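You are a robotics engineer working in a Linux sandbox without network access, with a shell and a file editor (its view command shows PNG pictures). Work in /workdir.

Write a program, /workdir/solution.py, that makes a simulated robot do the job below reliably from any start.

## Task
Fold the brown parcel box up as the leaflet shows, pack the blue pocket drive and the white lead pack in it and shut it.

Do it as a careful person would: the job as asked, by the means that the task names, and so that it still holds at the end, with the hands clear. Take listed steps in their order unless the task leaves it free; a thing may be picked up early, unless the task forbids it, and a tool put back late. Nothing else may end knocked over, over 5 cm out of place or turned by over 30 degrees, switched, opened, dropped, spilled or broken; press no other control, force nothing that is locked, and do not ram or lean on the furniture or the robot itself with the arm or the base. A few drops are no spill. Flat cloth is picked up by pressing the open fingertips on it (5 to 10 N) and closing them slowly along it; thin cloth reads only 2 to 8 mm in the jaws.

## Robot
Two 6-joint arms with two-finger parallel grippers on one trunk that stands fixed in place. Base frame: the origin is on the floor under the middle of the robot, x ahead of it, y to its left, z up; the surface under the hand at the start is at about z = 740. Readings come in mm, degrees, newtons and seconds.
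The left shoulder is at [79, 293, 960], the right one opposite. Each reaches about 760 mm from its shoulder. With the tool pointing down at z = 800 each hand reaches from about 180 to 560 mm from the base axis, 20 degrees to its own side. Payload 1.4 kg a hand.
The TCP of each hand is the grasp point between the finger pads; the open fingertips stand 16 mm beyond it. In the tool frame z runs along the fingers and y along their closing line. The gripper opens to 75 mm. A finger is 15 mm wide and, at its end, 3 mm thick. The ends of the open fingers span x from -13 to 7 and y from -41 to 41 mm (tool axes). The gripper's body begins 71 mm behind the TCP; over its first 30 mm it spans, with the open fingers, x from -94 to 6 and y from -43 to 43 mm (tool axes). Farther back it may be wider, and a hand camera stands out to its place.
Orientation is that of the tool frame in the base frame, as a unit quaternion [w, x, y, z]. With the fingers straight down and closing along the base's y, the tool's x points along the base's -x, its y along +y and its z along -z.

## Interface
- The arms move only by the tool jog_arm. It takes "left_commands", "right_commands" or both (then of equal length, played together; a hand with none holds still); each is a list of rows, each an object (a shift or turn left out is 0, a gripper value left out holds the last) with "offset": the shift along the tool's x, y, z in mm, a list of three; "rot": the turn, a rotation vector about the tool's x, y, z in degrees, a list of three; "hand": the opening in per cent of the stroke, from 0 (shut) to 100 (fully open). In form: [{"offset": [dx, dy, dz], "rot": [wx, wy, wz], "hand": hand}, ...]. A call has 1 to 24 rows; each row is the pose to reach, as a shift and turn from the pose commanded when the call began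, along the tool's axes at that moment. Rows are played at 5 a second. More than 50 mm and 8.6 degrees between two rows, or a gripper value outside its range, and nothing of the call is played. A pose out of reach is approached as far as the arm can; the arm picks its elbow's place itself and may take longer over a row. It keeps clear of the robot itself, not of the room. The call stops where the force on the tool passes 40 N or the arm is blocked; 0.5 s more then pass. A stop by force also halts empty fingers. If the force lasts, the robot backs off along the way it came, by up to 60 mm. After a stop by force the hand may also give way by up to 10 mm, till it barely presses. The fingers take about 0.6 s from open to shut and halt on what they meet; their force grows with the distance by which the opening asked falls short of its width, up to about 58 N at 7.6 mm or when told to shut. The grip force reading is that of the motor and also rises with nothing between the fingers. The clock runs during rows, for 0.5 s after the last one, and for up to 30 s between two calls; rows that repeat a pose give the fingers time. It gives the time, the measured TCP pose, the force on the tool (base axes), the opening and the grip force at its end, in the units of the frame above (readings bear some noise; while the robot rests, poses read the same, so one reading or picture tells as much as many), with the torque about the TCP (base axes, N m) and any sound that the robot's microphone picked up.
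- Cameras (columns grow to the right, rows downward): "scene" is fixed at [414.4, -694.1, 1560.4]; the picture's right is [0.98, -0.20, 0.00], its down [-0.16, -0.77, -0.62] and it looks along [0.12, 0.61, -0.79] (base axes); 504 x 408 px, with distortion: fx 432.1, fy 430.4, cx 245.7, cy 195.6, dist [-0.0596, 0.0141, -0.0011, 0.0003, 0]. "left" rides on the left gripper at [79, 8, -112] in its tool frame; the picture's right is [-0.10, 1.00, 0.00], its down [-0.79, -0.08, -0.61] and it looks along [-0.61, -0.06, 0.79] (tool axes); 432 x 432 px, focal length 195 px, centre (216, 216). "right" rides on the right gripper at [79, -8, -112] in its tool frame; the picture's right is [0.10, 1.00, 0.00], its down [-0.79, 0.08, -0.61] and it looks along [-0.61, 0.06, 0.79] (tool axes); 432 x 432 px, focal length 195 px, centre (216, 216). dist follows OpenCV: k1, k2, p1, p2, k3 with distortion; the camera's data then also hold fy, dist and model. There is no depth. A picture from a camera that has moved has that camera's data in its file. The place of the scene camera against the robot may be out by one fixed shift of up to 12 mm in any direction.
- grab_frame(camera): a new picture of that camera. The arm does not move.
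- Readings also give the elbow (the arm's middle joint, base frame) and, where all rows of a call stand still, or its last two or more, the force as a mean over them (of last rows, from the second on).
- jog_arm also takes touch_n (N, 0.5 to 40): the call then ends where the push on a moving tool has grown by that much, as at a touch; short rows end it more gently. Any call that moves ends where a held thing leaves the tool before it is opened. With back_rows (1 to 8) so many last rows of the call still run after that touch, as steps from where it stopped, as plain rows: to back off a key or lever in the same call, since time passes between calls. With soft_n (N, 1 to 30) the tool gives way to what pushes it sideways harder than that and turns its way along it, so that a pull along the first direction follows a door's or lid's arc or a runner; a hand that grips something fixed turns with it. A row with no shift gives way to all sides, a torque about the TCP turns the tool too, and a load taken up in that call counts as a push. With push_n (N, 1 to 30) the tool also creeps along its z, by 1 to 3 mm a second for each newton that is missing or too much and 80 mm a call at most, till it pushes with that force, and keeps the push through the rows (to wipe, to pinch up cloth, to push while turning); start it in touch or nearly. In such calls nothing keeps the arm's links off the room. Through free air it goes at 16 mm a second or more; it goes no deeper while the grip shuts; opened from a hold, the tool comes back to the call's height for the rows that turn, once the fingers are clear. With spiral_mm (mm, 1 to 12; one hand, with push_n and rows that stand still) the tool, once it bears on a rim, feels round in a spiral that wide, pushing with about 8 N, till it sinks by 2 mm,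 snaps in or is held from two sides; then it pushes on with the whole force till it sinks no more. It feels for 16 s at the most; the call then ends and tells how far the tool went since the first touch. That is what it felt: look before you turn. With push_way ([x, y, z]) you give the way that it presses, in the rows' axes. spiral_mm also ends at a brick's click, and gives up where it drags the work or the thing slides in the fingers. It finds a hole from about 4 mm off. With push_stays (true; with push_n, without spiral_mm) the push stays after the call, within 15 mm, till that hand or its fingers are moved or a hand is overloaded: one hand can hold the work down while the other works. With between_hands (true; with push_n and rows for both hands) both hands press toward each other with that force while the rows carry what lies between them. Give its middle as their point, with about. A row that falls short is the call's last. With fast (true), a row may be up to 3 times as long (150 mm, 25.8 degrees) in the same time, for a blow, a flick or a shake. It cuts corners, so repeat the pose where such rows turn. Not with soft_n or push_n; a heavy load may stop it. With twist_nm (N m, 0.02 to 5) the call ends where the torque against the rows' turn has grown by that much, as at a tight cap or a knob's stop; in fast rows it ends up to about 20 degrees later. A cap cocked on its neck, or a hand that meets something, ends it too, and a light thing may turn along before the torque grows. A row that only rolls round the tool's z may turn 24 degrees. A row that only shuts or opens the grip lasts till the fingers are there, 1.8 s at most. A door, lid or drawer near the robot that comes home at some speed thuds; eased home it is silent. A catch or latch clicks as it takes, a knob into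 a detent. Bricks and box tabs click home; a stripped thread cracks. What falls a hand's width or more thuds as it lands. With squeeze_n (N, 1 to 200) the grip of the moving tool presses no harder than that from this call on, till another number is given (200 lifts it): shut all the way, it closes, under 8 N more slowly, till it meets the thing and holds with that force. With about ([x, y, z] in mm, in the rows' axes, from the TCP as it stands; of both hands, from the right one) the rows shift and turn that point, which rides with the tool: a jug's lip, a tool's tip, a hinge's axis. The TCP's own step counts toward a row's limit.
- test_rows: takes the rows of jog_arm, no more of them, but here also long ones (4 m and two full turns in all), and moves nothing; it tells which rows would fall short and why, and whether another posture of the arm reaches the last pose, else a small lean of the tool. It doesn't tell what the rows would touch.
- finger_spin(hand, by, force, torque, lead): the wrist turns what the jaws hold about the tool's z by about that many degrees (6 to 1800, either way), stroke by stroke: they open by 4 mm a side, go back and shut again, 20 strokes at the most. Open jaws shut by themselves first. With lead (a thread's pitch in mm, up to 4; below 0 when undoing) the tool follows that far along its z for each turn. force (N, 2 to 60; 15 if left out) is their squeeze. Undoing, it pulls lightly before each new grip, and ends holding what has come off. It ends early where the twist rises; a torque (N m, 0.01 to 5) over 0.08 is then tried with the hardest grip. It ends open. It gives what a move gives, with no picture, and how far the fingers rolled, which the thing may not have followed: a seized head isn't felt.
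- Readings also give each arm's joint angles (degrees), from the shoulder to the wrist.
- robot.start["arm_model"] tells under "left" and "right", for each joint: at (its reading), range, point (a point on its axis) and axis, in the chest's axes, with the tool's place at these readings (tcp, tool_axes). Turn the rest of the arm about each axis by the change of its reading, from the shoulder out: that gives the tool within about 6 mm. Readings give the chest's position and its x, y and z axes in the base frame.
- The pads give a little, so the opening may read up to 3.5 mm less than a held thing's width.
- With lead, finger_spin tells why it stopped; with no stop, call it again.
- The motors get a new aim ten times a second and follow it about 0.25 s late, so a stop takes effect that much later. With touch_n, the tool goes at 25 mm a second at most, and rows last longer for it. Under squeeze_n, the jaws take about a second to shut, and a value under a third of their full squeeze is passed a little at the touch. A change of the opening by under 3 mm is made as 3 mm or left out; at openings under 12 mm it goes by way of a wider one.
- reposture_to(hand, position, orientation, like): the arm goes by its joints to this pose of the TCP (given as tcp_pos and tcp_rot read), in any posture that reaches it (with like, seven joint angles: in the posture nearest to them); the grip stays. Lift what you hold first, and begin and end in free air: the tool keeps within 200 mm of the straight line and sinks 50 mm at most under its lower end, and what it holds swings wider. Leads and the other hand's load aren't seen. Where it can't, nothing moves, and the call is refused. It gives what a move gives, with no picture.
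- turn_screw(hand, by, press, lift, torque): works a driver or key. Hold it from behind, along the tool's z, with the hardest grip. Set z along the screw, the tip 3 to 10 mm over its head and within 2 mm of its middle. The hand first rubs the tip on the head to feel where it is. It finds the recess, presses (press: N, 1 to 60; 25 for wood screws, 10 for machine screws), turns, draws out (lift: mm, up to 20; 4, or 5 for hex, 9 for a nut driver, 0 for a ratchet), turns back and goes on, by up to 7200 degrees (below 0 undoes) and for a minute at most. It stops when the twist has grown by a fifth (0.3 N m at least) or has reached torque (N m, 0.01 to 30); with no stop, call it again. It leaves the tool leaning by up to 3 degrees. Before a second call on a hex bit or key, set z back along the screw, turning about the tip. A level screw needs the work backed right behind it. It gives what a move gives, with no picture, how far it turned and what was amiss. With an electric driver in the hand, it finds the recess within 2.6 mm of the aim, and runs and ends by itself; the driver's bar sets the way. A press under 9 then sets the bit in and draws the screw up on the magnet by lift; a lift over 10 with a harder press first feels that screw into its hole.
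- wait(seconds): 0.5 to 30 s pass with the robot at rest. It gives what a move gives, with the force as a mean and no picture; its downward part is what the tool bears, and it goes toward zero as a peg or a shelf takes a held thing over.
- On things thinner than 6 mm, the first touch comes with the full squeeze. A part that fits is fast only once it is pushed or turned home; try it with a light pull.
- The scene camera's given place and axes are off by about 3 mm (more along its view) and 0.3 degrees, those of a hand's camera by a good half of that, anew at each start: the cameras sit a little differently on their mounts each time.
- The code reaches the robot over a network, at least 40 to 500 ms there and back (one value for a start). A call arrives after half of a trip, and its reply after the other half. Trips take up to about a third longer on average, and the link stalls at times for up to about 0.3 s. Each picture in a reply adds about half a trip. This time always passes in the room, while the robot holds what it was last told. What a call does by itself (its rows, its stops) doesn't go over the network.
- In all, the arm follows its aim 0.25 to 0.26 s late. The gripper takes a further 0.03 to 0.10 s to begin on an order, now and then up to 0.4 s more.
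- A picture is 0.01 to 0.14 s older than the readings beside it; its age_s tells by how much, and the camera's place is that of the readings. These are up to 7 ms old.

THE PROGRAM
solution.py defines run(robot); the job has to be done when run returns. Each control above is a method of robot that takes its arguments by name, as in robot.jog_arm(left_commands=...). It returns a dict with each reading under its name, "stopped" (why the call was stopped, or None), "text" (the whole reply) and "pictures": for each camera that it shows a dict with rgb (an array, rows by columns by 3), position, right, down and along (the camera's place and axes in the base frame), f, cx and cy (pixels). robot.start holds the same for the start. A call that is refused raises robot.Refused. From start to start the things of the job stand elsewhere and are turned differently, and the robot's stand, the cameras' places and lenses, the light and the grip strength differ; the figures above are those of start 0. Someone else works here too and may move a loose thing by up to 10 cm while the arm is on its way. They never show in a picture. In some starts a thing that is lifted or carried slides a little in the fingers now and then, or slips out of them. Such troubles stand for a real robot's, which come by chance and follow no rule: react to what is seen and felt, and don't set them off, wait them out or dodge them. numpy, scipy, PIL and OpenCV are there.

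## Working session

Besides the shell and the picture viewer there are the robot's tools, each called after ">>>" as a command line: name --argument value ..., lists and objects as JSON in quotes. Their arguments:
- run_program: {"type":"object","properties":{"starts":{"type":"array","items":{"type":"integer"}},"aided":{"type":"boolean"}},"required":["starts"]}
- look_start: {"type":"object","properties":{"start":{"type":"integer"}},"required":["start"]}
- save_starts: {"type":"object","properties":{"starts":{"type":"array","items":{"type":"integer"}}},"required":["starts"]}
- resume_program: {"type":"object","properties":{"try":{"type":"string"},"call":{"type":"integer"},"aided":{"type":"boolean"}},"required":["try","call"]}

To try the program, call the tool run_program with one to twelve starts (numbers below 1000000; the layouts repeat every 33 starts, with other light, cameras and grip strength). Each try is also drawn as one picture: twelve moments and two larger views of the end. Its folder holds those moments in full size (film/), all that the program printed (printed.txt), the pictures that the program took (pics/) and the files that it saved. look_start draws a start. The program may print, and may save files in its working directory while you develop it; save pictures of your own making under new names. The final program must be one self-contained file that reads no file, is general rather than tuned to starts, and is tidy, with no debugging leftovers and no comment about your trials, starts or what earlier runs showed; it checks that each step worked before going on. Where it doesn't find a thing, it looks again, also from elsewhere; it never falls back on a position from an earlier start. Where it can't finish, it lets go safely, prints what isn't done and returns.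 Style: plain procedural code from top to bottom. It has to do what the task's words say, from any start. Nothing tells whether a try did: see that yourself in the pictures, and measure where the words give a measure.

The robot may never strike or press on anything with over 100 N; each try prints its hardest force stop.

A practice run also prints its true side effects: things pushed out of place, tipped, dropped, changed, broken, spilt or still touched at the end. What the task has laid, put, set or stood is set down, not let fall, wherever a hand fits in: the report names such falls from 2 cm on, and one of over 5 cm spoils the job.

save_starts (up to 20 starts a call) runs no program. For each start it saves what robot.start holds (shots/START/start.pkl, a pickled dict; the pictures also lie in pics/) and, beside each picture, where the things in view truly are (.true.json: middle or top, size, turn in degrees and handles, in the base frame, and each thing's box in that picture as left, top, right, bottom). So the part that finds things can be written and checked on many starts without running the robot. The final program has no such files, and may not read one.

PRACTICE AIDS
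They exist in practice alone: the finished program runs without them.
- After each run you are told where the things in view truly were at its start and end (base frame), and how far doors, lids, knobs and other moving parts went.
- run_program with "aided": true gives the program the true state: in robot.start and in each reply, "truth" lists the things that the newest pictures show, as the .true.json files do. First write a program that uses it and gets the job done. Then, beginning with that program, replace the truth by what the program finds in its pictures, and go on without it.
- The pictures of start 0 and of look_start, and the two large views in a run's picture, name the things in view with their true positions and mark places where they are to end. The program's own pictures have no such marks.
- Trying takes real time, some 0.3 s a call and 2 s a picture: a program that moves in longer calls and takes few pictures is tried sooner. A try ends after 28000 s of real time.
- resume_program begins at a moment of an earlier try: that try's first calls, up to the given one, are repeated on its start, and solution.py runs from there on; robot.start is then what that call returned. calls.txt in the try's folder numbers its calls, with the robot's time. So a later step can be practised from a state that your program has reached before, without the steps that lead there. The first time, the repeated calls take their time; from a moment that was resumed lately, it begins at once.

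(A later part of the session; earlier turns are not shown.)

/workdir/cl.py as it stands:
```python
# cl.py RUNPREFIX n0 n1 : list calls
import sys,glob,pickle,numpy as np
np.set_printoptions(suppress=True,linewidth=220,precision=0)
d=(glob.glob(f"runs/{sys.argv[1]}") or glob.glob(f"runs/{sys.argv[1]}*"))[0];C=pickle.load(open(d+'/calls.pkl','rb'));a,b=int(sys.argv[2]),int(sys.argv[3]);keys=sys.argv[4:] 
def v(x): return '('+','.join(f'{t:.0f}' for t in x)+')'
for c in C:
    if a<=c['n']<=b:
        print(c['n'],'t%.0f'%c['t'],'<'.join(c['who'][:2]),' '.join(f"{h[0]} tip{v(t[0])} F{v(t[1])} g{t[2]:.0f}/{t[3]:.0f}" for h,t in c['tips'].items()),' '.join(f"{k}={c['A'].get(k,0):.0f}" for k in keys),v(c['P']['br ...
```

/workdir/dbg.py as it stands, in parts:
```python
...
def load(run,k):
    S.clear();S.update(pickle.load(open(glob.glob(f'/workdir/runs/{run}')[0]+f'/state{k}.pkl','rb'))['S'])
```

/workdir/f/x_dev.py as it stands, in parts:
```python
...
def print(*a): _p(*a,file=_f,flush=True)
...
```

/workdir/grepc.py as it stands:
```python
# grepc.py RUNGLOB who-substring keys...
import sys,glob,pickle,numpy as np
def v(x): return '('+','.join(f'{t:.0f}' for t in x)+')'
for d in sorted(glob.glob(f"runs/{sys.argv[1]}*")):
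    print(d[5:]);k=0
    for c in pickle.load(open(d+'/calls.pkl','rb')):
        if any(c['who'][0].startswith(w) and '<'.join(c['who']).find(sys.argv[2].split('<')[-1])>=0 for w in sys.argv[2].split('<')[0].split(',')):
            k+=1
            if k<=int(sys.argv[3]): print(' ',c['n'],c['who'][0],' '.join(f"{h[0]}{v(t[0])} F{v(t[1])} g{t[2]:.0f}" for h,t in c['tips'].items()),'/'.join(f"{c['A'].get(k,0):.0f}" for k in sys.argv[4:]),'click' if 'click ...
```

```bash
cd /workdir; python3 so2.py 075 | cut -c1-900; python3 grepc.py '075_*' 'lock<fold_front' 14 front top inner | grep -v 'r(\(.*\)) F(.*) g0 ' | cut -c1-120 | awk '/start/{printf "\n%s",$0;next}{printf " | %s %s",$(NF>0?NF:1)=="click"?$(NF-1):$NF,$NF=="click"?"click":""}'
```

```text
## 075_start37
|1@51,t116  |2@51,t116  |3@170,t396  |4@251,t537 
LIFTS {'A': [4, 6], 'B': [6, 6], 'C': [6, 6], 'D': [0, 0], 'E': [4, 4]}
 !350 lock click, click']  |5@365,t762  |6@446,t938  |7@462,t972  |8@488,t1030 
END t 1084.3 B87 be+:90 be-:90 fl88 F89 fe+:90 fe-:90 I92 L92 s+:89 s-:89 T88 w+:89 w-:89 {'brown': array([365., -74., 178.,   1.,   0.]), 'blue ': array([330., -73.,  87.,  11.,   0.]), 'white': array([400., -82., -93.,  13.,   0
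## 075_start46
!26 travel left out of reach, approached as far as the arm can: row 11 (row 
Calibrating the arms: a pose was out of reach.
 !28 back_off left out of reach, approached as far as the arm can: row 1 (row  !30 rise left out of reach, approached as far as the arm can: row 1 (row  
Calibrating the arms: a pose was out of reach.
 !31 back_off left out of reach, approached as far as the arm can: row 1 (row  !33 rise left out of reach, approached as far as the arm can: row 1 (row  
Calibrating the arms: a pose was out of reach.
 !34 back_off left out of reach, approached as far as the arm can: row 1 (row  
FAILED Calibrating the arms did not work
## 075_start47
|1@49,t114  |2@49,t114  |3@144,t367  |4@216,t501 
LIFTS {'A': [5, 7], 'B': [6, 6], 'C': [6, 7], 'D': [0, 0], 'E': [4, 4]}
 !315 lock click, click']  |5@330,t745  |6@413,t934  |7@429,t971 
Packing the lead pack: the lead pack cannot be reached.
Packing the lead pack: the lead pack cannot be reached.
Packing the lead pack: the lead pack cannot be reached.
Packing the lead pack: the lead pack cannot be reached.
Packing the lead pack: the lead pack cannot be reached.
FAILED Packing the lead pack did not work B30 be+:92 be-:93 fl48 F89 fe+:90 fe-:90 I91 s+:89 s-:89 T88 w+:91 w-:91
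## 075_start48
|1@52,t113  |2@52,t113  |3@138,t319  |4@219,t465 
LIFTS {'A': [4, 6], 'B': [6, 6], 'C': [7, 6], 'D': [0, 0], 'E': [5, 5]}
 !317 lock click, click']  |5@332,t688  |6@428,t892  |7@444,t927  |8@469,t980 
END t 1033.8 B87 be+:89 be-:89 fl88 F89 fe+:90 fe-:90 I91 L92 s+:90 s-:89 T88 w+:89 w-:89 {'brown': array([394., -90., 173.,   1.,   0.]), 'blue ': array([358., -86.,  83.,  11.,   0.]), 'white': array([429., -98.,  83.,  13.,   0
## 075_start50
|1@49,t103  |2@49,t103 !102 act right out of reach, approached as far as the arm can: row 8 (row  |3@172,t374  |4@252,t517 
LIFTS {'A': [4, 6], 'B': [6, 7], 'C': [7, 6], 'D': [0, 0], 'E': [4, 4]}
 !351 lock click, click']  |5@366,t738  |6@456,t927  |7@472,t961  |8@498,t1019 
516 t1067 LOOK FAILED [385 -80 178] err [0.2 5.7 0.2] L=91(48)
536 t1115 LOOK FAILED [384 -87 178] err [1.  5.2 0.2] L=91(50)
556 t1162 LOOK FAILED [384 -93 178] err [ 1.5  5.4 -0.7] L=91(51)
576 t1210 LOOK FAILED [ 383 -100  179] err [0.8 4.4 0.5] L=91(51)
FAILED Shutting the lid did not work B51 be+:89 be-:89 fl41 F89 fe+:90 fe-:90 I92 L51 s+:89 s-:89 T86 w+:88 w-:88
## 075_start51
|1@51,t109  |2@60,t134  |3@175,t390  |4@257,t536 
LIFTS {'A': [4, 6], 'B': [6, 6], 'C': [7, 8], 'D': [0, 0], 'E': [4, 4]}
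 !365 front_press click, click']  |5@371,t760  |6@450,t933  |7@466,t966 
Packing the lead pack: the lead pack is not rightly in the fingers.
  |8@502,t1043 
END t 1116.9 B88 be+:90 be-:90 fl88 F89 fe+:90 fe-:90 I91 L92 s+:90 s-:89 T88 w+:89 w-:89 {'brown': array([391., -84., 175.,   1.,   0.]), 'blue ': array([357., -80.,  84.,  11.,   0.]), 'white': array([427., -93., -95.,  13.,   0
## 075_start52
|1@54,t117  |2@54,t117  |3@151,t350  |4@231,t496 
LIFTS {'A': [4, 6], 'B': [6, 6], 'C': [6, 6], 'D': [0, 0], 'E': [4, 5]}
 !332 lock click, click']  |5@348,t726  |6@448,t945  |7@464,t978  |8@489,t1037 
END t 1111.5 B87 be+:89 be-:89 fl89 F89 fe+:90 fe-:90 I91 L90 s+:90 s-:89 T88 w+:94 w-:91 {'brown': array([389., -84., 175.,   1.,   0.]), 'blue ': array([354., -81.,  84.,  11.,   0.]), 'white': array([423., -91., -96.,  13.,   0
## 075_start54
|1@50,t121 !66 take row 3 (left): 40N  |2@85,t188  |3@190,t437  |4@261,t568 
LIFTS {'A': [4, 6], 'B': [5, 5], 'C': [6, 6], 'D': [0, 0], 'E': [3, 4]}
 !360 lock click, click']  |5@375,t808 !413 act row 4 (right): 40N  |6@465,t1009  |7@481,t1044  |8@508,t1101 
530 t1156 LOOK FAILED [ 384 -111  174] err [ -1.4 -17.9  -0.7] L=91(40)
552 t1209 LOOK FAILED [384 -92 174] err [-1.7 -5.2 -0.2] L=91(46)
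 !570 travel thud, thud'] 
573 t1261 LOOK FAILED [385 -86 174] err [ -9.  -75.4   3. ] L=91(39)
579 t1269 LOOK FAILED [385 -86 174] err [ -9.  -75.4   3. ] B=52(40) L=40(39) fl=45(73)
612 t1344 LOOK FAILED [392 -10 171] err [-2.6  0.1 -0.6] L=91(48)
FAILED Shutting the lid did not work B52 be+:89 be-:89 fl60 F89 fe+:90 fe-:90 I91 L48 s+:89 s-:89 T88 w+:89 w-:89
## 075_start55
|1@49,t105  |2@49,t105  |3@170,t369  |4@253,t512 
LIFTS {'A': [4, 6], 'B': [6, 5], 'C': [7, 7], 'D': [0, 0], 'E': [4, 5]}
 !362 front_press click, click']  |5@368,t730  |6@503,t1052  |7@528,t1105  |8@575,t1200 
END t 1270.5 B87 be+:89 be-:89 fl90 F89 fe+:90 fe-:90 I92 L88 s+:90 s-:89 T87 w+:94 w-:90 {'brown': array([443., -30., 180.,   1.,   0.]), 'blue ': array([408., -33., -90.,  11.,   0.]), 'white': array([478., -35., -91.,  13.,   0
## 075_start56
|1@51,t120  |2@51,t120  |3@224,t552  |4@305,t712 
LIFTS {'A': [3, 6], 'B': [5, 6], 'C': [7, 7], 'D': [0, 0], 'E': [4, 4]}
 !404 lock click, click']  |5@419,t956  |6@525,t1207  |7@541,t1243  |8@578,t1331 
END t 1388.9 B87 be+:89 be-:89 fl88 F89 fe+:90 fe-:90 I92 L91 s+:90 s-:89 T88 w+:89 w-:91 {'brown': array([405., -96., 171.,   1.,   0.]), 'blue ': array([370., -91.,  81.,  11.,   0.]), 'white': array([ 441., -104.,   80.,   13.,
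## 075_start57
|1@49,t110  |2@58,t134  |3@193,t449  |4@275,t598 
LIFTS {'A': [4, 6], 'B': [6, 6], 'C': [6, 7], 'D': [0, 0], 'E': [5, 5]}
 !374 lock click, click']  |5@389,t822  |6@488,t1037  |7@504,t1070  |8@527,t1119 
END t 1173.4 B87 be+:89 be-:89 fl89 F89 fe+:90 fe-:90 I92 L90 s+:89 s-:89 T88 w+:91 w-:90 {'brown': array([ 385.,  -72., -179.,    1.,    0.]), 'blue ': array([349., -73.,  91.,  11.,   0.]), 'white': array([419., -72., -90.,  13.
## 075_start59
|1@50,t109  |2@59,t136 !97 act row 11 (right): 40N  |3@173,t401  |4@254,t557 
LIFTS {'A': [4, 6], 'B': [6, 7], 'C': [7, 7], 'D': [0, 0], 'E': [4, 5]}
 !381 front_press click, click']  |5@387,t846  |6@482,t1066  |7@498,t1101  |8@532,t1175 
END t 1230.8 B87 be+:89 be-:89 fl89 F89 fe+:90 fe-:90 I92 L90 s+:90 s-:89 T87 w+:90 w-:90 {'brown': array([359., -85., 176.,   1.,   0.]), 'blue ': array([324., -80.,  87.,  11.,   0.]), 'white': array([395., -91.,  87.,  13.,   0

075_start37 | 94/28/12  | 82/92/14  | 88/74/85  | 90/69/111  | 90/80/99 
075_start46
075_start47 | 94/28/12  | 76/93/14  | 88/66/89  | 90/69/111  | 90/80/99 
075_start48 | 93/30/13  | 74/92/15  | 88/79/76  | 90/69/111  | 90/81/98 
075_start50 | 94/36/12  | 79/93/13  | 88/72/86  | 90/72/108  | 90/81/98 
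075_start51 | 94/27/12  | 77/93/14  | 88/72/86  | 90/72/108  | 90/73/106 
075_start52 | 93/26/13  | 74/93/14  | 88/74/87  | 88/75/84  | 90/69/111  | 90/81/98 
075_start54 | 93/26/12  | 75/93/13  | 88/84/75  | 90/69/111  | 90/80/99 
075_start55 | 94/25/13  | 74/94/13  | 88/82/76  | 90/70/110  | 90/72/107 
075_start56 | 94/26/13  | 79/93/12  | 88/73/86  | 90/72/108  | 90/81/98 
075_start57 | 93/34/12  | 76/91/16  | 88/87/72  | 90/70/110  | 90/82/97 
075_start59 | 94/28/13  | 75/94/13  | 88/61/95  | 90/69/111  | 51/43/63  | 90/36/57  | 86/59/82  | 88/62/96  | 90/72/108 
```

```bash
cd /workdir; python3 cl.py 075_start46 20 31 | cut -c1-420; for s in 51 55 59 37 48; do echo $s; python3 - <<E
import pickle,numpy as np
C=pickle.load(open('runs/075_start$s/calls.pkl','rb'))
def v(x): return '('+','.join(f'{t:.0f}' for t in x)+')'
L=[c for c in C if c['who'][0].startswith('lock')]
for i,c in enumerate(L):
    if len(c['tips'])==2:
        for d in L[i-1:i+1]: print(' ',d['n'],' '.join(f"{h[0]}{v(t[0])} F{v(t[1])} g{t[2]:.0f}" for h,t in d['tips'].items()),'/'.join(f"{d['A'][k]:.0f}" for k in ('front','top','inner')),v(d['P']['brown parcel box'][:3]),v(d['place']))
E
done
```

```text
20 t52 travel:634<park:670 r tip(8,318,184) F(-4,-3,0) g75/0  (508,-79,150,1,0)
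21 t54 travel:634<park:670 r tip(22,359,189) F(-3,-1,2) g75/0  (508,-79,150,1,0)
22 t58 travel:634<calibrate:801 l tip(40,7,130) F(0,0,1) g75/0  (508,-79,150,1,0)
24 t64 travel:634<calibrate:801 l tip(85,-161,94) F(-3,-1,-1) g75/0  (508,-79,150,1,0)
26 t68 travel:634<calibrate:801 l tip(34,181,85) F(4,-4,1) g75/0  (508,-79,150,1,0) left hand out of reach, approached as far as the arm can: row 11 (row 11: the arm would meet the other arm; short by 15.0 mm and 2.0 degrees)
27 t69 anchor:612<travel:634   (508,-79,150,1,0)
28 t70 back_off:682<look_around:1770 l tip(34,182,86) F(4,-4,0) g75/0  (508,-79,150,1,0) left hand out of reach, approached as far as the arm can: row 1 (row 1: the arm would meet the other arm; short by 12.0 mm and 2.0 degrees)
30 t73 rise:658<park:669 l tip(40,178,86) F(3,-4,0) g75/0  (508,-79,150,1,0) left hand out of reach, approached as far as the arm can: row 1 (row 1: the arm would meet the other arm; short by 25.0 mm and 0.0 degrees)
31 t74 back_off:682<look_around:1770 l tip(40,178,86) F(3,-3,-0) g75/0  (508,-79,150,1,0) left hand out of reach, approached as far as the arm can: row 1 (row 1: the arm would meet the other arm; short by 24.0 mm and 0.0 degrees)
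51
  355 r(63,-80,59) F(2,1,1) g0 90/72/108 (390,-83,179) (389,-87,179)
  356 l(-11,-78,11) F(-1,-0,-0) g9 r(64,-82,55) F(1,1,-2) g0 90/74/107 (391,-84,179) (389,-87,179)
55
  352 r(64,-80,59) F(2,1,2) g0 90/70/110 (445,-24,-180) (441,-20,181)
  353 l(-10,-78,11) F(-4,3,-0) g9 r(64,-80,56) F(2,-0,-0) g0 90/72/108 (445,-24,-180) (441,-20,181)
59
  352 r(65,-80,60) F(1,0,2) g0 90/69/112 (389,-86,178) (395,-85,178)
  353 l(-11,-79,10) F(-4,4,-1) g9 r(63,-80,56) F(-1,-1,-2) g0 90/70/111 (388,-85,178) (395,-85,178)
  370 r(64,-80,60) F(1,0,2) g0 90/72/108 (389,-88,178) (394,-90,178)
  371 l(-12,-81,7) F(-1,1,-1) g9 r(63,-81,57) F(-2,0,-2) g0 90/76/105 (389,-88,178) (394,-90,178)
37
  349 r(66,-79,59) F(2,1,2) g0 90/69/111 (378,-83,178) (381,-86,178)
  350 l(-11,-79,10) F(2,-0,0) g9 r(65,-80,56) F(-1,0,3) g0 90/81/100 (379,-83,178) (381,-86,178)
48
  316 r(64,-79,60) F(2,0,2) g0 90/69/111 (397,-87,178) (395,-85,178)
  317 l(-11,-78,11) F(3,-2,0) g9 r(65,-80,56) F(-0,0,-1) g0 90/82/99 (398,-87,178) (395,-85,178)
```

```bash
cd /workdir; python3 cl.py 075_start50 498 515 back lid flap | grep -v 'view_from\|anchor' | cut -c1-200; python3 cl.py 075_start54 508 573 back lid flap wing+ wing- | grep -v 'anchor' | cut -c1-220; cat runs/075_start54/printed.txt | tail -5
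```

```text
503 t1028 travel:634<go_to:639 l tip(0,-78,96) F(-1,1,0) g15/0 back=30 lid=-0 flap=44 (388,-83,178,1,0)
504 t1030 act:1565<shut_lid:1568 l tip(-0,-81,43) F(0,-1,10) g15/3 back=30 lid=-0 flap=44 (388,-83,178,1,0)
505 t1035 travel:634<go_to:639 r tip(-0,348,152) F(1,-2,1) g0/39 back=29 lid=-0 flap=44 (388,-83,178,1,0)
506 t1041 act:1565<shut_lid:1568 r tip(-1,88,140) F(4,-0,-0) g0/39 back=84 lid=7 flap=44 (388,-83,178,1,0)
507 t1045 act:1565<shut_lid:1568 r tip(-1,54,64) F(-1,1,1) g75/0 back=91 lid=58 flap=44 (388,-83,178,1,0)
508 t1050 act:1565<shut_lid:1568 l tip(0,-49,112) F(3,-10,4) g0/20 back=84 lid=69 flap=93 (388,-86,178,1,0)
509 t1052 act:1565<shut_lid:1568 l tip(3,-54,79) F(3,-18,10) g0/20 r tip(1,60,50) F(-3,13,15) g74/0 back=86 lid=80 flap=74 (387,-93,178,1,0)
510 t1054 act:1565<shut_lid:1568 l tip(1,-150,100) F(2,0,-1) g0/20 back=90 lid=80 flap=50 (387,-91,178,1,0)
511 t1058 act:1565<shut_lid:1568 r tip(-2,161,137) F(-2,0,-0) g75/0 back=50 lid=48 flap=38 (387,-88,178,1,0)
509 t1104 travel:634<view_from:722 l tip(-1,-159,179) F(2,-1,0) g75/0 back=30 lid=-0 flap=48 wing+=91 wing-=91 (385,-112,174,1,0)
511 t1106 travel:634<view_from:722 r tip(-0,260,180) F(3,-2,-1) g74/0 back=30 lid=-0 flap=48 wing+=91 wing-=91 (385,-112,174,1,0)
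513 t1112 travel:634<go_to:639 l tip(-2,-78,95) F(-1,0,2) g16/0 back=30 lid=-0 flap=48 wing+=91 wing-=91 (385,-112,174,1,0)
514 t1114 act:1565<shut_lid:1568 l tip(-1,-79,42) F(2,-0,10) g16/3 back=30 lid=-0 flap=48 wing+=91 wing-=91 (385,-112,174,1,0)
515 t1119 travel:634<go_to:639 r tip(-1,348,152) F(1,-0,-0) g0/39 back=30 lid=-0 flap=48 wing+=91 wing-=91 (385,-112,174,1,0)
516 t1124 act:1565<shut_lid:1568 r tip(-1,88,141) F(3,1,1) g0/38 back=84 lid=6 flap=48 wing+=91 wing-=91 (385,-112,174,1,0)
517 t1129 act:1565<shut_lid:1568 r tip(-0,53,65) F(2,-0,3) g75/0 back=91 lid=60 flap=48 wing+=91 wing-=91 (385,-112,174,8,5)
518 t1131 act:1565<shut_lid:1568 l tip(-1,-121,107) F(0,-1,-1) g0/0 back=91 lid=51 flap=48 wing+=91 wing-=91 (385,-101,174,1,0) stopped in row 5 (left hand): the held thing left the tool; the commanded pose is now the me
519 t1135 act:1565<shut_lid:1568 l tip(-1,-51,102) F(2,-6,-1) g0/0 back=91 lid=46 flap=86 wing+=91 wing-=91 (385,-98,174,1,0)
520 t1138 act:1565<shut_lid:1568 l tip(-1,-56,60) F(1,-3,-3) g0/0 r tip(3,44,60) F(0,6,14) g75/0 back=91 lid=60 flap=108 wing+=91 wing-=91 (385,-93,174,1,0)
521 t1140 act:1565<shut_lid:1568 l tip(-1,-151,98) F(-0,0,-1) g0/0 back=91 lid=67 flap=58 wing+=91 wing-=91 (385,-93,174,1,0)
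522 t1144 act:1565<shut_lid:1568 r tip(-0,159,139) F(0,-0,-1) g75/0 back=49 lid=40 flap=58 wing+=91 wing-=91 (385,-93,174,1,0)
523 t1145 rise:658<view_from:721 l tip(-1,-151,109) F(-0,-0,-2) g0/0 back=49 lid=40 flap=58 wing+=91 wing-=91 (385,-93,174,1,0)
525 t1150 travel:634<view_from:722 l tip(0,-160,109) F(-3,1,-0) g75/0 back=49 lid=40 flap=58 wing+=91 wing-=91 (385,-93,174,1,0)
527 t1154 travel:634<view_from:722 r tip(1,238,109) F(-3,1,-0) g75/0 back=49 lid=40 flap=58 wing+=91 wing-=91 (385,-93,174,1,0)
529 t1156 travel:634<view_from:722 r tip(-0,240,110) F(-1,2,-0) g75/0 back=49 lid=40 flap=58 wing+=91 wing-=91 (385,-93,174,1,0)
531 t1159 rise:658<view_from:721 l tip(1,-159,260) F(8,-3,-4) g75/0 back=49 lid=40 flap=58 wing+=91 wing-=91 (385,-93,174,1,0)
532 t1160 travel:634<view_from:722 l tip(-0,-159,261) F(3,-2,-2) g75/0 back=49 lid=40 flap=58 wing+=91 wing-=91 (385,-93,174,1,0)
534 t1163 rise:658<view_from:721 r tip(16,239,260) F(-3,-0,-2) g75/0 back=49 lid=40 flap=58 wing+=91 wing-=91 (385,-93,174,1,0)
535 t1165 travel:634<view_from:722 r tip(0,260,260) F(-1,-0,1) g75/0 back=49 lid=40 flap=58 wing+=91 wing-=91 (385,-93,174,1,0)
537 t1170 travel:634<go_to:639 l tip(-2,-79,95) F(1,0,1) g16/0 back=49 lid=40 flap=58 wing+=91 wing-=91 (385,-93,174,1,0)
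538 t1172 act:1565<shut_lid:1568 l tip(-1,-80,42) F(-1,1,8) g16/3 back=49 lid=40 flap=58 wing+=91 wing-=91 (385,-93,174,1,0)
539 t1176 travel:634<go_to:639 r tip(-1,210,110) F(-0,-1,2) g0/36 back=49 lid=40 flap=58 wing+=91 wing-=91 (385,-93,174,1,0)
540 t1182 act:1565<shut_lid:1568 r tip(-1,58,69) F(5,1,2) g75/0 back=84 lid=64 flap=58 wing+=91 wing-=91 (385,-92,174,12,7)
541 t1184 act:1565<shut_lid:1568 r tip(-1,54,63) F(2,0,1) g75/0 back=86 lid=71 flap=58 wing+=91 wing-=91 (385,-93,174,12,7)
542 t1186 act:1565<shut_lid:1568 l tip(-0,-122,112) F(1,0,-2) g0/0 back=83 lid=62 flap=58 wing+=91 wing-=91 (386,-81,174,1,0) stopped in row 5 (left hand): the held thing left the tool; the commanded pose is now the meas
543 t1190 act:1565<shut_lid:1568 l tip(-0,-49,105) F(2,-4,1) g0/0 back=83 lid=64 flap=122 wing+=91 wing-=91 (386,-85,174,1,0)
544 t1192 act:1565<shut_lid:1568 l tip(-1,-54,66) F(2,-4,1) g0/0 r tip(-1,50,52) F(2,2,4) g75/0 back=86 lid=78 flap=134 wing+=90 wing-=90 (385,-88,174,1,0)
545 t1194 act:1565<shut_lid:1568 l tip(-1,-150,98) F(0,-1,-2) g0/0 back=86 lid=79 flap=73 wing+=90 wing-=90 (385,-88,174,1,0)
546 t1198 act:1565<shut_lid:1568 r tip(0,159,139) F(4,1,-1) g75/0 back=50 lid=46 flap=58 wing+=90 wing-=90 (386,-87,174,1,0)
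547 t1200 rise:658<view_from:721 l tip(-0,-150,108) F(0,0,-1) g0/0 back=50 lid=46 flap=58 wing+=90 wing-=90 (386,-87,174,1,0)
549 t1204 travel:634<view_from:722 l tip(1,-159,109) F(2,-2,-0) g75/0 back=50 lid=46 flap=58 wing+=90 wing-=90 (386,-87,174,1,0)
551 t1209 travel:634<view_from:722 r tip(1,239,109) F(-1,-1,1) g75/0 back=50 lid=46 flap=58 wing+=90 wing-=90 (386,-87,174,1,0)
553 t1212 rise:658<view_from:721 l tip(1,-159,261) F(5,-2,-1) g75/0 back=50 lid=46 flap=58 wing+=90 wing-=90 (386,-87,174,1,0)
554 t1213 travel:634<view_from:722 l tip(0,-159,261) F(3,-1,-1) g75/0 back=50 lid=46 flap=58 wing+=90 wing-=90 (386,-87,174,1,0)
556 t1216 rise:658<view_from:721 r tip(1,241,259) F(3,-3,-3) g75/0 back=50 lid=46 flap=58 wing+=90 wing-=90 (386,-87,174,1,0)
557 t1217 travel:634<view_from:722 r tip(0,261,260) F(1,-1,-1) g75/0 back=50 lid=46 flap=58 wing+=90 wing-=90 (386,-87,174,1,0)
559 t1223 travel:634<go_to:639 l tip(-1,-79,93) F(-4,1,-0) g16/0 back=50 lid=46 flap=58 wing+=90 wing-=90 (386,-87,174,1,0)
560 t1225 act:1565<shut_lid:1568 l tip(-1,-79,44) F(-3,-0,10) g15/4 back=50 lid=46 flap=58 wing+=90 wing-=90 (386,-87,174,1,0)
561 t1229 travel:634<go_to:639 r tip(-1,208,110) F(1,-0,2) g0/33 back=50 lid=46 flap=58 wing+=90 wing-=90 (386,-87,174,1,0)
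562 t1235 act:1565<shut_lid:1568 r tip(2,49,93) F(-1,22,22) g75/1 back=92 lid=48 flap=83 wing+=90 wing-=90 (387,-71,174,42,30)
563 t1237 act:1565<shut_lid:1568 r tip(3,42,92) F(-0,26,25) g75/1 back=92 lid=49 flap=92 wing+=90 wing-=90 (387,-63,174,42,30)
564 t1242 act:1565<shut_lid:1568 l tip(-1,-49,103) F(3,-1,-1) g9/22 back=57 lid=49 flap=92 wing+=90 wing-=90 (382,-107,174,146,52)
565 t1244 act:1565<shut_lid:1568 l tip(-1,-53,66) F(-2,-2,-1) g9/22 r tip(-0,56,47) F(2,3,-1) g75/0 back=57 lid=49 flap=92 wing+=90 wing-=90 (382,-98,173,115,58)
566 t1246 act:1565<shut_lid:1568 l tip(-2,-154,93) F(-1,-0,-3) g9/21 back=57 lid=49 flap=92 wing+=90 wing-=90 (395,-5,175,133,50)
567 t1250 act:1565<shut_lid:1568 r tip(-1,159,138) F(1,-0,-1) g75/0 back=57 lid=49 flap=92 wing+=90 wing-=90 (395,-5,175,133,50)
568 t1252 rise:658<view_from:721 l tip(-2,-156,104) F(1,0,-4) g9/22 back=57 lid=49 flap=92 wing+=90 wing-=90 (395,-4,175,142,49)
570 t1256 travel:634<view_from:722 l tip(1,-160,109) F(-0,1,0) g75/0 back=40 lid=39 flap=73 wing+=89 wing-=89 (394,-11,171,1,0) heard: thud, thud
572 t1261 travel:634<view_from:722 r tip(1,238,109) F(-3,2,0) g75/0 back=40 lid=39 flap=73 wing+=89 wing-=89 (394,-11,171,1,0)
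```

```bash
cd /workdir; python3 - <<'E'
import pickle,numpy as np
C=pickle.load(open('runs/075_start54/calls.pkl','rb'))
def v(x): return '('+','.join(f'{t:.0f}' for t in x)+')'
for c in C:
    if 50<c['n']<86: print(c['n'],'t%.0f'%c['t'],'<'.join(w.split(':')[0] for w in c['who']),' '.join(f"{h[0]}{v(t[0])} F{v(t[1])}" for h,t in c['tips'].items()),' '.join(k[:5]+v(p[:3]) for k,p in c['P'].items() if k[:2] in('bl','wh','ri')),str(c['odd'])[2:40])
E
grep -n 'binder' shots/21/*.true.json | head -3 | cut -c1-200; python3 - <<'E'
import json,glob
for i in range(33):
    f=sorted(glob.glob(f'/workdir/shots/{i}/**/*scene*.true.json',recursive=True))
    T=json.load(open(f[0]))
    T=T if isinstance(T,list) else T.get('things',T)
    print(i,' '.join(f"{t['name'][:9]}({t['centre'][0]:.0f},{t['centre'][1]:.0f})h{t['size'][2]:.0f}" for t in T if 'centre' in t and 'size' in t and 'parcel' not in t['name'] and t['size'][2]>60))
E
```

```text
51 t130 travel<park<take r(98,169,189) F(-1,1,1) blue (573,36,-12) white(435,114,129) ring (731,175,-90) 
52 t132 travel<take<move_item l(-127,-296,110) F(3,-2,-0) blue (573,36,-12) white(435,114,129) ring (731,175,-90) 
53 t133 take<move_item<act l(-127,-295,88) F(1,-0,0) blue (573,36,-12) white(435,114,129) ring (731,175,-90) 
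55 t136 take<move_item<act l(-129,-294,7) F(-0,-0,2) blue (573,36,-12) white(435,114,129) ring (731,175,-90) 
56 t139 take<move_item<act l(-129,-294,7) F(-0,-0,-0) blue (573,36,-12) white(435,114,129) ring (731,175,-90) 
57 t142 move_item<act<set_aside l(-192,-347,25) F(1,1,1) blue (573,36,-12) white(487,178,135) ring (728,260,-90) 
58 t144 move_item<act<set_aside l(-190,-348,7) F(3,-1,3) blue (573,36,-12) white(486,178,135) ring (728,260,-90) 
59 t146 move_item<act<set_aside l(-191,-346,91) F(-0,0,-0) blue (573,36,-12) white(486,178,135) ring (728,260,-90) 
60 t149 rise<take<move_item l(-191,-346,109) F(0,-0,-2) blue (573,36,-12) white(486,178,135) ring (728,260,-90) 
61 t152 travel<take<move_item l(-221,-210,107) F(12,-0,9) blue (573,36,-12) white(486,178,135) ring (740,140,-76) 
62 t153 anchor<travel<take  blue (573,36,-12) white(486,178,135) ring (740,140,-76) 
63 t154 travel<take<move_item l(-219,-211,105) F(16,-6,4) blue (573,36,-12) white(486,178,135) ring (740,140,-76) 
64 t155 take<move_item<act l(-223,-206,89) F(16,-2,11) blue (573,36,-12) white(486,178,135) ring (740,140,-76) 
66 t157 take<move_item<act l(-222,-198,63) F(5,-2,1) blue (518,32,-10) white(486,178,135) ring (740,140,-76) stopped in row 3 (left hand): the forc
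67 t158 back_off<set_aside<clear_the_table l(-218,-201,72) F(5,3,-6) blue (482,29,-9) white(486,178,135) ring (740,142,-76) 
68 t160 back_off<set_aside<clear_the_table l(-218,-201,94) F(10,-1,-8) blue (482,29,-9) white(486,178,135) ring (740,142,-76) 
69 t163 rise<take<move_item l(-214,-200,107) F(5,0,-1) blue (482,29,-9) white(486,178,135) ring (740,142,-76) 
70 t164 anchor<travel<take  blue (482,29,-9) white(486,178,135) ring (740,142,-76) 
71 t165 travel<take<move_item l(-220,-193,104) F(23,-8,2) blue (482,29,-9) white(486,178,135) ring (740,138,-75) 
72 t166 anchor<travel<take  blue (482,29,-9) white(486,178,135) ring (740,138,-75) 
73 t167 travel<take<move_item l(-219,-195,102) F(23,-8,0) blue (482,29,-9) white(486,178,135) ring (740,138,-75) 
74 t168 take<move_item<act l(-224,-195,90) F(17,3,14) blue (482,29,-9) white(486,178,135) ring (740,138,-75) 
76 t170 rise<take<move_item l(-218,-196,108) F(6,-3,-2) blue (482,29,-9) white(486,178,135) ring (740,138,-75) 
77 t171 anchor<travel<take  blue (482,29,-9) white(486,178,135) ring (740,138,-75) 
78 t174 travel<take<move_item l(-158,-204,108) F(-2,2,-0) blue (482,29,-9) white(486,178,135) ring (740,138,-75) 
79 t175 take<move_item<act l(-158,-204,89) F(-0,0,2) blue (482,29,-9) white(486,178,135) ring (740,138,-75) 
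81 t177 take<move_item<act l(-160,-195,9) F(-0,1,2) blue (482,29,-9) white(486,178,135) ring (740,138,-75) 
82 t180 take<move_item<act l(-161,-196,8) F(1,-0,1) blue (482,29,-9) white(486,178,135) ring (740,138,-75) 
83 t184 move_item<act<set_aside l(-266,-215,28) F(12,2,1) blue (579,61,-47) white(486,178,135) ring (752,172,-56) 
84 t185 move_item<act<set_aside l(-278,-207,18) F(11,2,4) blue (593,55,-47) white(486,178,135) ring (753,172,-55) 
85 t188 move_item<act<set_aside l(-259,-226,83) F(4,2,-4) blue (592,54,-43) white(486,178,135) ring (727,295,-77) 
0 
1 
2 
3 
4 
5 
6 
7 
8 
9 
10 
11 
12 
13 
14 
15 
16 
17 
18 
19 
20 
21 
22 
23 
24 
25 
26 
27 
28 
29 
30 
31 
32 grep: shots/21/*.true.json: No such file or directory
```

```bash
cd /workdir; python3 - <<'E'
import pickle,glob,numpy as np
for d in sorted(glob.glob('runs/07[345]_*')):
    C=pickle.load(open(d+'/calls.pkl','rb'))
    rb=[c for c in C if any('raise_back' in w for w in c['who']) and c['who'][0].startswith('act')]
    L=[c for c in C if c['who'][0].startswith('act') and 'shut_lid' in c['who'][1]]
    if not L: continue
    k=[i for i,c in enumerate(L) if len(c['tips'])==2][0];t=L[k-1];h=list(t['tips'])[0]
    print(d[5:],'flap',' '.join('%.0f'%c['A']['flap'] for c in rb),'| tuck %.0f/%.0f/%.0f'%tuple(t['A'][n] for n in('back','lid','flap')),t['tips'][h][0].round()[1:],t['tips'][h][1].round()[1:],'next %.0f/%.0f/%.0f'%tuple(L[k]['A'][n] for n in('back','lid','flap')),'end %.0f/%.1f'%tuple(L[k+2]['A'][n] for n in('back','lid')),'tilt %.0f'%max(c['P']['brown parcel box'][4] for c in L[:k]))
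E
```

```text
073_start33 flap 53 29 46 | tuck 91/41/46 [-52. 105.] [-2.  0.] next 91/41/46 end 62/23.4 tilt 0
073_start34 flap 53 32 46 | tuck 91/41/46 [-52. 107.] [-0.  1.] next 91/41/46 end 67/25.4 tilt 0
073_start35 flap 53 31 46 | tuck 86/66/97 [-55. 104.] [-3.  2.] next 86/83/95 end 88/91.1 tilt 0
073_start41 flap 48 30 45 | tuck 89/61/93 [-59. 103.] [-5.  0.] next 86/79/78 end 64/56.1 tilt 0
073_start49 flap 47 31 45 | tuck 84/66/97 [-55. 103.] [-4.  0.] next 86/83/92 end 87/91.0 tilt 0
073_start53 flap 53 30 47 | tuck 87/63/98 [-55. 106.] [-3.  2.] next 87/84/92 end 87/92.2 tilt 0
073_start58 flap 53 31 46 | tuck 90/57/108 [-55. 104.] [-4.  2.] next 86/81/111 end 88/89.9 tilt 0
074_start33 flap 68 31 53 | tuck 90/56/78 [-72. 106.] [-0.  1.] next 90/76/77 end 50/45.0 tilt 0
074_start39 flap 45 29 44 | tuck 89/61/70 [-71. 106.] [-2.  3.] next 88/81/69 end 50/47.2 tilt 0
074_start42 flap 51 30 45 | tuck 84/68/113 [-47. 105.] [-6.  0.] next 86/81/128 end 87/91.7 tilt 0
074_start43 flap 49 31 45 | tuck 89/60/72 [-72. 106.] [-2.  1.] next 87/82/69 end 50/47.8 tilt 0
074_start44 flap 70 31 55 | tuck 87/64/117 [-48. 107.] [-6.  1.] next 86/82/133 end 89/90.9 tilt 0
074_start53 flap 55 30 46 | tuck 84/68/107 [-49. 108.] [-6.  2.] next 86/81/127 end 87/90.7 tilt 0
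075_start37 flap 50 31 46 | tuck 84/68/104 [-49. 109.] [-9.  2.] next 86/82/123 end 87/91.6 tilt 0
075_start48 flap 48 30 43 | tuck 84/67/107 [-49. 107.] [-6.  2.] next 86/80/129 end 87/91.8 tilt 0
075_start50 flap 48 30 44 | tuck 84/69/93 [-49. 112.] [-10.   4.] next 86/80/74 end 50/48.0 tilt 0
075_start51 flap 55 30 48 | tuck 84/68/104 [-49. 108.] [-7.  1.] next 86/82/116 end 88/92.0 tilt 0
075_start52 flap 69 33 53 | tuck 90/58/122 [-48. 107.] [-3.  1.] next 86/80/130 end 87/89.6 tilt 0
075_start54 flap 58 30 48 | tuck 91/46/86 [-51. 102.] [-6. -1.] next 91/60/108 end 49/39.7 tilt 5
075_start55 flap 67 31 53 | tuck 88/62/113 [-47. 108.] [-6.  1.] next 86/81/120 end 87/88.5 tilt 0
075_start56 flap 73 30 54 | tuck 90/60/123 [-48. 106.] [-4.  0.] next 86/81/134 end 87/90.8 tilt 0
075_start57 flap 69 32 54 | tuck 88/61/116 [-49. 109.] [-4.  1.] next 86/82/128 end 87/90.0 tilt 0
075_start59 flap 70 30 53 | tuck 88/62/119 [-48. 107.] [-4. -0.] next 86/81/127 end 87/90.3 tilt 0
```

```bash
cd /workdir; ls; wc -l f/*.py; cat f/a_geometry.py
```

```text
__pycache__
b.sh
bd.sh
cal.pkl
cal1.py
cal2.py
cal3.py
cal4.py
chk.py
cl.py
col.py
dbg.py
dry.py
ed.py
f
geo.py
grepc.py
kin.py
last.sh
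leaf.py
lib.py
lst.py
mk.py
mock.py
mont.py
o.sh
o2.sh
ov.py
p
pics
res.py
rs.sh
runs
shape.py
shots
so.py
so2.py
solution.py
st.py
start0
t1.py
t2.py
t3.py
t4.py
t5.py
t6.py
t7.py
t8.py
t9.py
tmpl.py
top.py
top2.py
tr.py
txt.py
v
vw.py
z1.py
z2.py
  224 f/a_geometry.py
  104 f/b_things.py
  198 f/c_vision.py
  166 f/d_motion.py
  213 f/e_look.py
  149 f/f_place.py
  502 f/g_fold.py
  183 f/h_items.py
   84 f/x_dev.py
   12 f/x_e1.py
   25 f/x_e2.py
    3 f/x_e3.py
    8 f/x_e4.py
   27 f/x_e5.py
    8 f/x_e6.py
   19 f/x_e7.py
   68 f/z_run.py
 1993 total
"""Folds a parcel box from its flat blank, packs the drive and the lead pack in it and shuts it."""
import re
from contextlib import suppress

import cv2
import numpy as np
from scipy.optimize import least_squares
from scipy.spatial.transform import Rotation

X, Y, Z = np.eye(3)
NONE = np.zeros(3)
HANDS = ('left', 'right')
SIDE = {'left': 1.0, 'right': -1.0}
TABLE = 740.0
TIP = 16.0
OPEN = 75.0

# What is known during a run: the robot, its last reply, the commanded poses, the fitted arms, the things.
S = {}


class Failed(Exception):
    """A step that did not work."""


# ---------------------------------------------------------------- geometry

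def sin(degrees):
    return np.sin(np.radians(degrees))


def cos(degrees):
    return np.cos(np.radians(degrees))


def bearing(y, x):
    return np.degrees(np.arctan2(y, x))


def wrapped(degrees):
    return (degrees + 180) % 360 - 180


def dot(a, b):
    return (a * b).sum(-1)


def unit(v):
    return np.asarray(v, float) / (np.linalg.norm(v, axis=-1, keepdims=True) + 1e-12)


def turn(axis, degrees=1.0):
    return cv2.Rodrigues(np.radians(degrees) * np.asarray(axis, float))[0]


def turn_vector(R):
    return np.degrees(Rotation.from_matrix(R).as_rotvec())


def frame(p=NONE, R=np.eye(3)):
    T = np.eye(4)
    T[:3, :3], T[:3, 3] = R, p
    return T


def inv(T):
    return frame(-T[:3, :3].T @ T[:3, 3], T[:3, :3].T)


def at(T, points):
    return np.asarray(points, float) @ T[:3, :3].T + T[:3, 3]


def blend(A, B, t):
    R = A[:3, :3] @ turn(turn_vector(A[:3, :3].T @ B[:3, :3]), t)
    return frame(A[:3, 3] + t * (B[:3, 3] - A[:3, 3]), R)


def apart(A, B):
    return np.linalg.norm(A[:3, 3] - B[:3, 3]), np.linalg.norm(turn_vector(A[:3, :3].T @ B[:3, :3]))


def on_table(places, flip=1.0):
    """Frames on the table for places (x, y, heading); a flip of -1 mirrors the frame's x."""
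    x, y, heading = np.moveaxis(np.asarray(places, float), -1, 0)
    T = np.tile(np.eye(4), x.shape + (1, 1))
    T[..., 0, 0], T[..., 1, 0] = flip * cos(heading), flip * sin(heading)
    T[..., 0, 1], T[..., 1, 1] = -sin(heading), cos(heading)
    T[..., 0, 3], T[..., 1, 3], T[..., 2, 3] = x, y, TABLE
    return T


def lattice(*ranges):
    return np.stack(np.meshgrid(*ranges, indexing='ij'), -1).reshape(-1, len(ranges)).astype(float)


def around(reach, step):
    return np.arange(-int(reach / step), int(reach / step) + 1) * float(step)


def tool_axes(camera_side, lean=0.0):
    """Axes of a tool that points down, its camera to that side and its top leaning the same way."""
    x = unit(camera_side)
    return turn(np.cross(Z, x), lean) @ np.column_stack([x, np.cross(-Z, x), -Z])


def touch(point, R, gap=0.0, push=NONE, way=X, across=-3.0, jaws=None):
    """A waypoint: of jaws open by gap, the fingertip that lies that way is at the point and pushes so there."""
    point = np.asarray(point, float)
    pose = frame(point - R @ (across, np.sign(R[:, 1] @ way) * gap / 2, TIP), R)
    return dict(pose=pose, jaws=gap if jaws is None else jaws, push=np.asarray(push, float), point=point)


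def moved(T, waypoint):
    """The waypoint carried along by T; a mirroring T swaps the fingers."""
    pose = T @ waypoint['pose'] @ np.diag([1, np.sign(np.linalg.det(T)), 1, 1])
    return dict(waypoint, pose=pose, push=T[:3, :3] @ waypoint['push'], point=at(T, waypoint['point']))


def beside(waypoint, shift, jaws=None):
    """The waypoint shifted, with no push."""
    return dict(moved(frame(shift), waypoint), push=NONE, jaws=waypoint['jaws'] if jaws is None else jaws)


# ---------------------------------------------------------------- the arms

UPPER, FORE, WRIST, FORE_BEND = 264.0, 252.2, 74.0, 103.77
WRIST_IN_TOOL = np.array([-44.0, 0.0, -166.3])
LOW = np.array([-140.0, -88.0, 16.0, -88.0, -88.0, -118.0])
HIGH = np.array([140.0, 118.0, 175.0, 88.0, 88.0, 118.0])
LONGEST, STAND = 514.0, 162.0
TOOL_CORNERS = np.array([(105, 0, -112), (-94, 45, -85), (-94, -45, -85), (0, 70, -60), (0, -70, -60)])

# What is fitted for each arm: joint offsets, shift and tilt of its mount, turn and shift of its camera.
ARM_MEAN = np.array([0, 0.5, 0, 0, 0, 0] + [0, 0, -2] + [0, -1.0] + [0, 0, 0] + [0, 0, 0], float)
ARM_SPREAD = np.array([1.5, 1, 1, 3, 3, 3] + [10, 6, 4] + [0.3, 0.4] + [0.2] * 3 + [1.5] * 3, float)

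# Degrees for each N m: what a joint bends unread, and what its motor yields; then its play in degrees.
SAG = np.array([0.03, 0.03, 0.06, 0.2, 0.38, 0.12])
GIVE = np.array([0.22, 0.19, 0.28, 4.4, 4.8, 4.6])
PLAY = np.array([0.0, 0.0, 0.0, 0.1, 0.12, 0.2])


def arm_base(hand):
    return np.array([60.0, 300.0 * SIDE[hand], 960.0])


def chain(hand, q):
    """Points and axes of the six joints, and the tool's pose."""
    out, across, _ = turn(Z, q[0]).T
    rise = np.array([90 - q[1], FORE_BEND - q[1] - q[2], 90 - q[1] - q[2] - q[3]])
    links = np.outer(cos(rise), out) + np.outer(sin(rise), Z)
    shoulder = arm_base(hand) + 20 * out
    elbow = shoulder + UPPER * links[0]
    knuckle = elbow + FORE * links[1]
    wrist = knuckle + WRIST * links[2]
    hinge = sin(rise[2]) * out - cos(rise[2]) * Z
    R = np.column_stack([hinge, across, links[2]]) @ turn(X, q[4]) @ turn(Z, q[5])
    points = np.array([arm_base(hand), shoulder, elbow, knuckle, wrist, wrist])
    return points, np.array([Z, across, across, across, hinge, R[:, 2]]), frame(wrist - R @ WRIST_IN_TOOL, R)


def joints_for(hand, T):
    """Joint angles for tool poses, and by how many mm the arm could stretch farther."""
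    R = T[..., :3, :3]
    wrist = R @ WRIST_IN_TOOL + T[..., :3, 3] - arm_base(hand)
    out = unit(wrist * (1, 1, 0))
    across = np.cross(Z, out)
    lean = np.clip(dot(R[..., 2], across), -0.9999, 0.9999)
    link = unit(R[..., 2] - lean[..., None] * across)
    hinge = np.cross(across, link)
    knuckle = wrist - WRIST * link
    r, h = dot(knuckle, out) - 20, knuckle[..., 2]
    d = np.clip(np.hypot(r, h), 20, UPPER + FORE - 0.01)
    q1 = 90 - bearing(h, r) - np.degrees(np.arccos((UPPER**2 + d**2 - FORE**2) / (2 * UPPER * d)))
    q2 = np.degrees(np.arccos((d**2 - UPPER**2 - FORE**2) / (2 * UPPER * FORE))) + FORE_BEND - 90
    pitch = wrapped(bearing(link[..., 2], dot(link, out)) + 90) - 90
    q = np.stack([bearing(out[..., 1], out[..., 0]), q1, q2, 90 - q1 - q2 - pitch, -np.degrees(np.arcsin(lean)),
                  bearing(-dot(R[..., 1], hinge), dot(R[..., 0], hinge))], -1)
    return q, LONGEST - np.hypot(r, h)


def joint_errors(hand, q, fit):
    """True minus read joint angles: offsets, and sag and play under the arm's weight."""
    points, axes, T = chain(hand, q)
    centres = np.array([points[0], (points[1] + points[2]) / 2, (points[2] + points[3]) / 2,
                        (points[3] + points[4]) / 2, at(T, (-44, 0, -150)), at(T, (-35, 0, -85))])
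    weights = np.triu(np.tile([0.0, 14.7, 9.8, 4.9, 3.9, 6.9], (6, 1)))
    lever = (weights @ centres - weights.sum(1)[:, None] * points) / 1000
    torque = lever[:, 0] * axes[:, 1] - lever[:, 1] * axes[:, 0]
    return fit[:6] + SAG * torque + PLAY * np.tanh(torque / 0.05)


def mount(hand, fit):
    return frame(arm_base(hand) + fit[6:9], turn((*fit[9:11], 0))) @ frame(-arm_base(hand))


def true_pose(hand, read, fit):
    q = joints_for(hand, read)[0]
    return mount(hand, fit) @ chain(hand, q + joint_errors(hand, q, fit))[2]


def command_for(hand, waypoint):
    """The pose to command so that the soft arm truly stands at the waypoint and pushes as it says."""
    fit = S['fit'][hand]
    back = inv(mount(hand, fit))
    q = joints_for(hand, back @ waypoint['pose'])[0]
    points, axes, _ = chain(hand, q)
    torque = dot(np.cross(at(back, waypoint['point']) - points, waypoint['push']), axes) / 1000
    return chain(hand, np.clip(q - joint_errors(hand, q, fit) + GIVE * torque, LOW, HIGH))[2]


def reach_margin(hand, T):
    """How far true tool poses are from the arm's limits and the robot's stand, in degrees or steps of 3 mm."""
    fit = S['fit'][hand]
    q, stretch = joints_for(hand, inv(mount(hand, fit)) @ T)
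    q = q - fit[:6]
    nearest = (T[..., 0, :3] @ TOOL_CORNERS.T).min(-1) + T[..., 0, 3]
    return np.minimum(np.minimum(q - LOW, HIGH - q).min(-1), np.minimum(stretch, nearest - STAND) / 3)


def read_pose(reply, hand):
    w, x, y, z = reply[hand + '_tcp_rot']
    return frame(reply[hand + '_tcp_pos'], Rotation.from_quat([x, y, z, w]).as_matrix())
```

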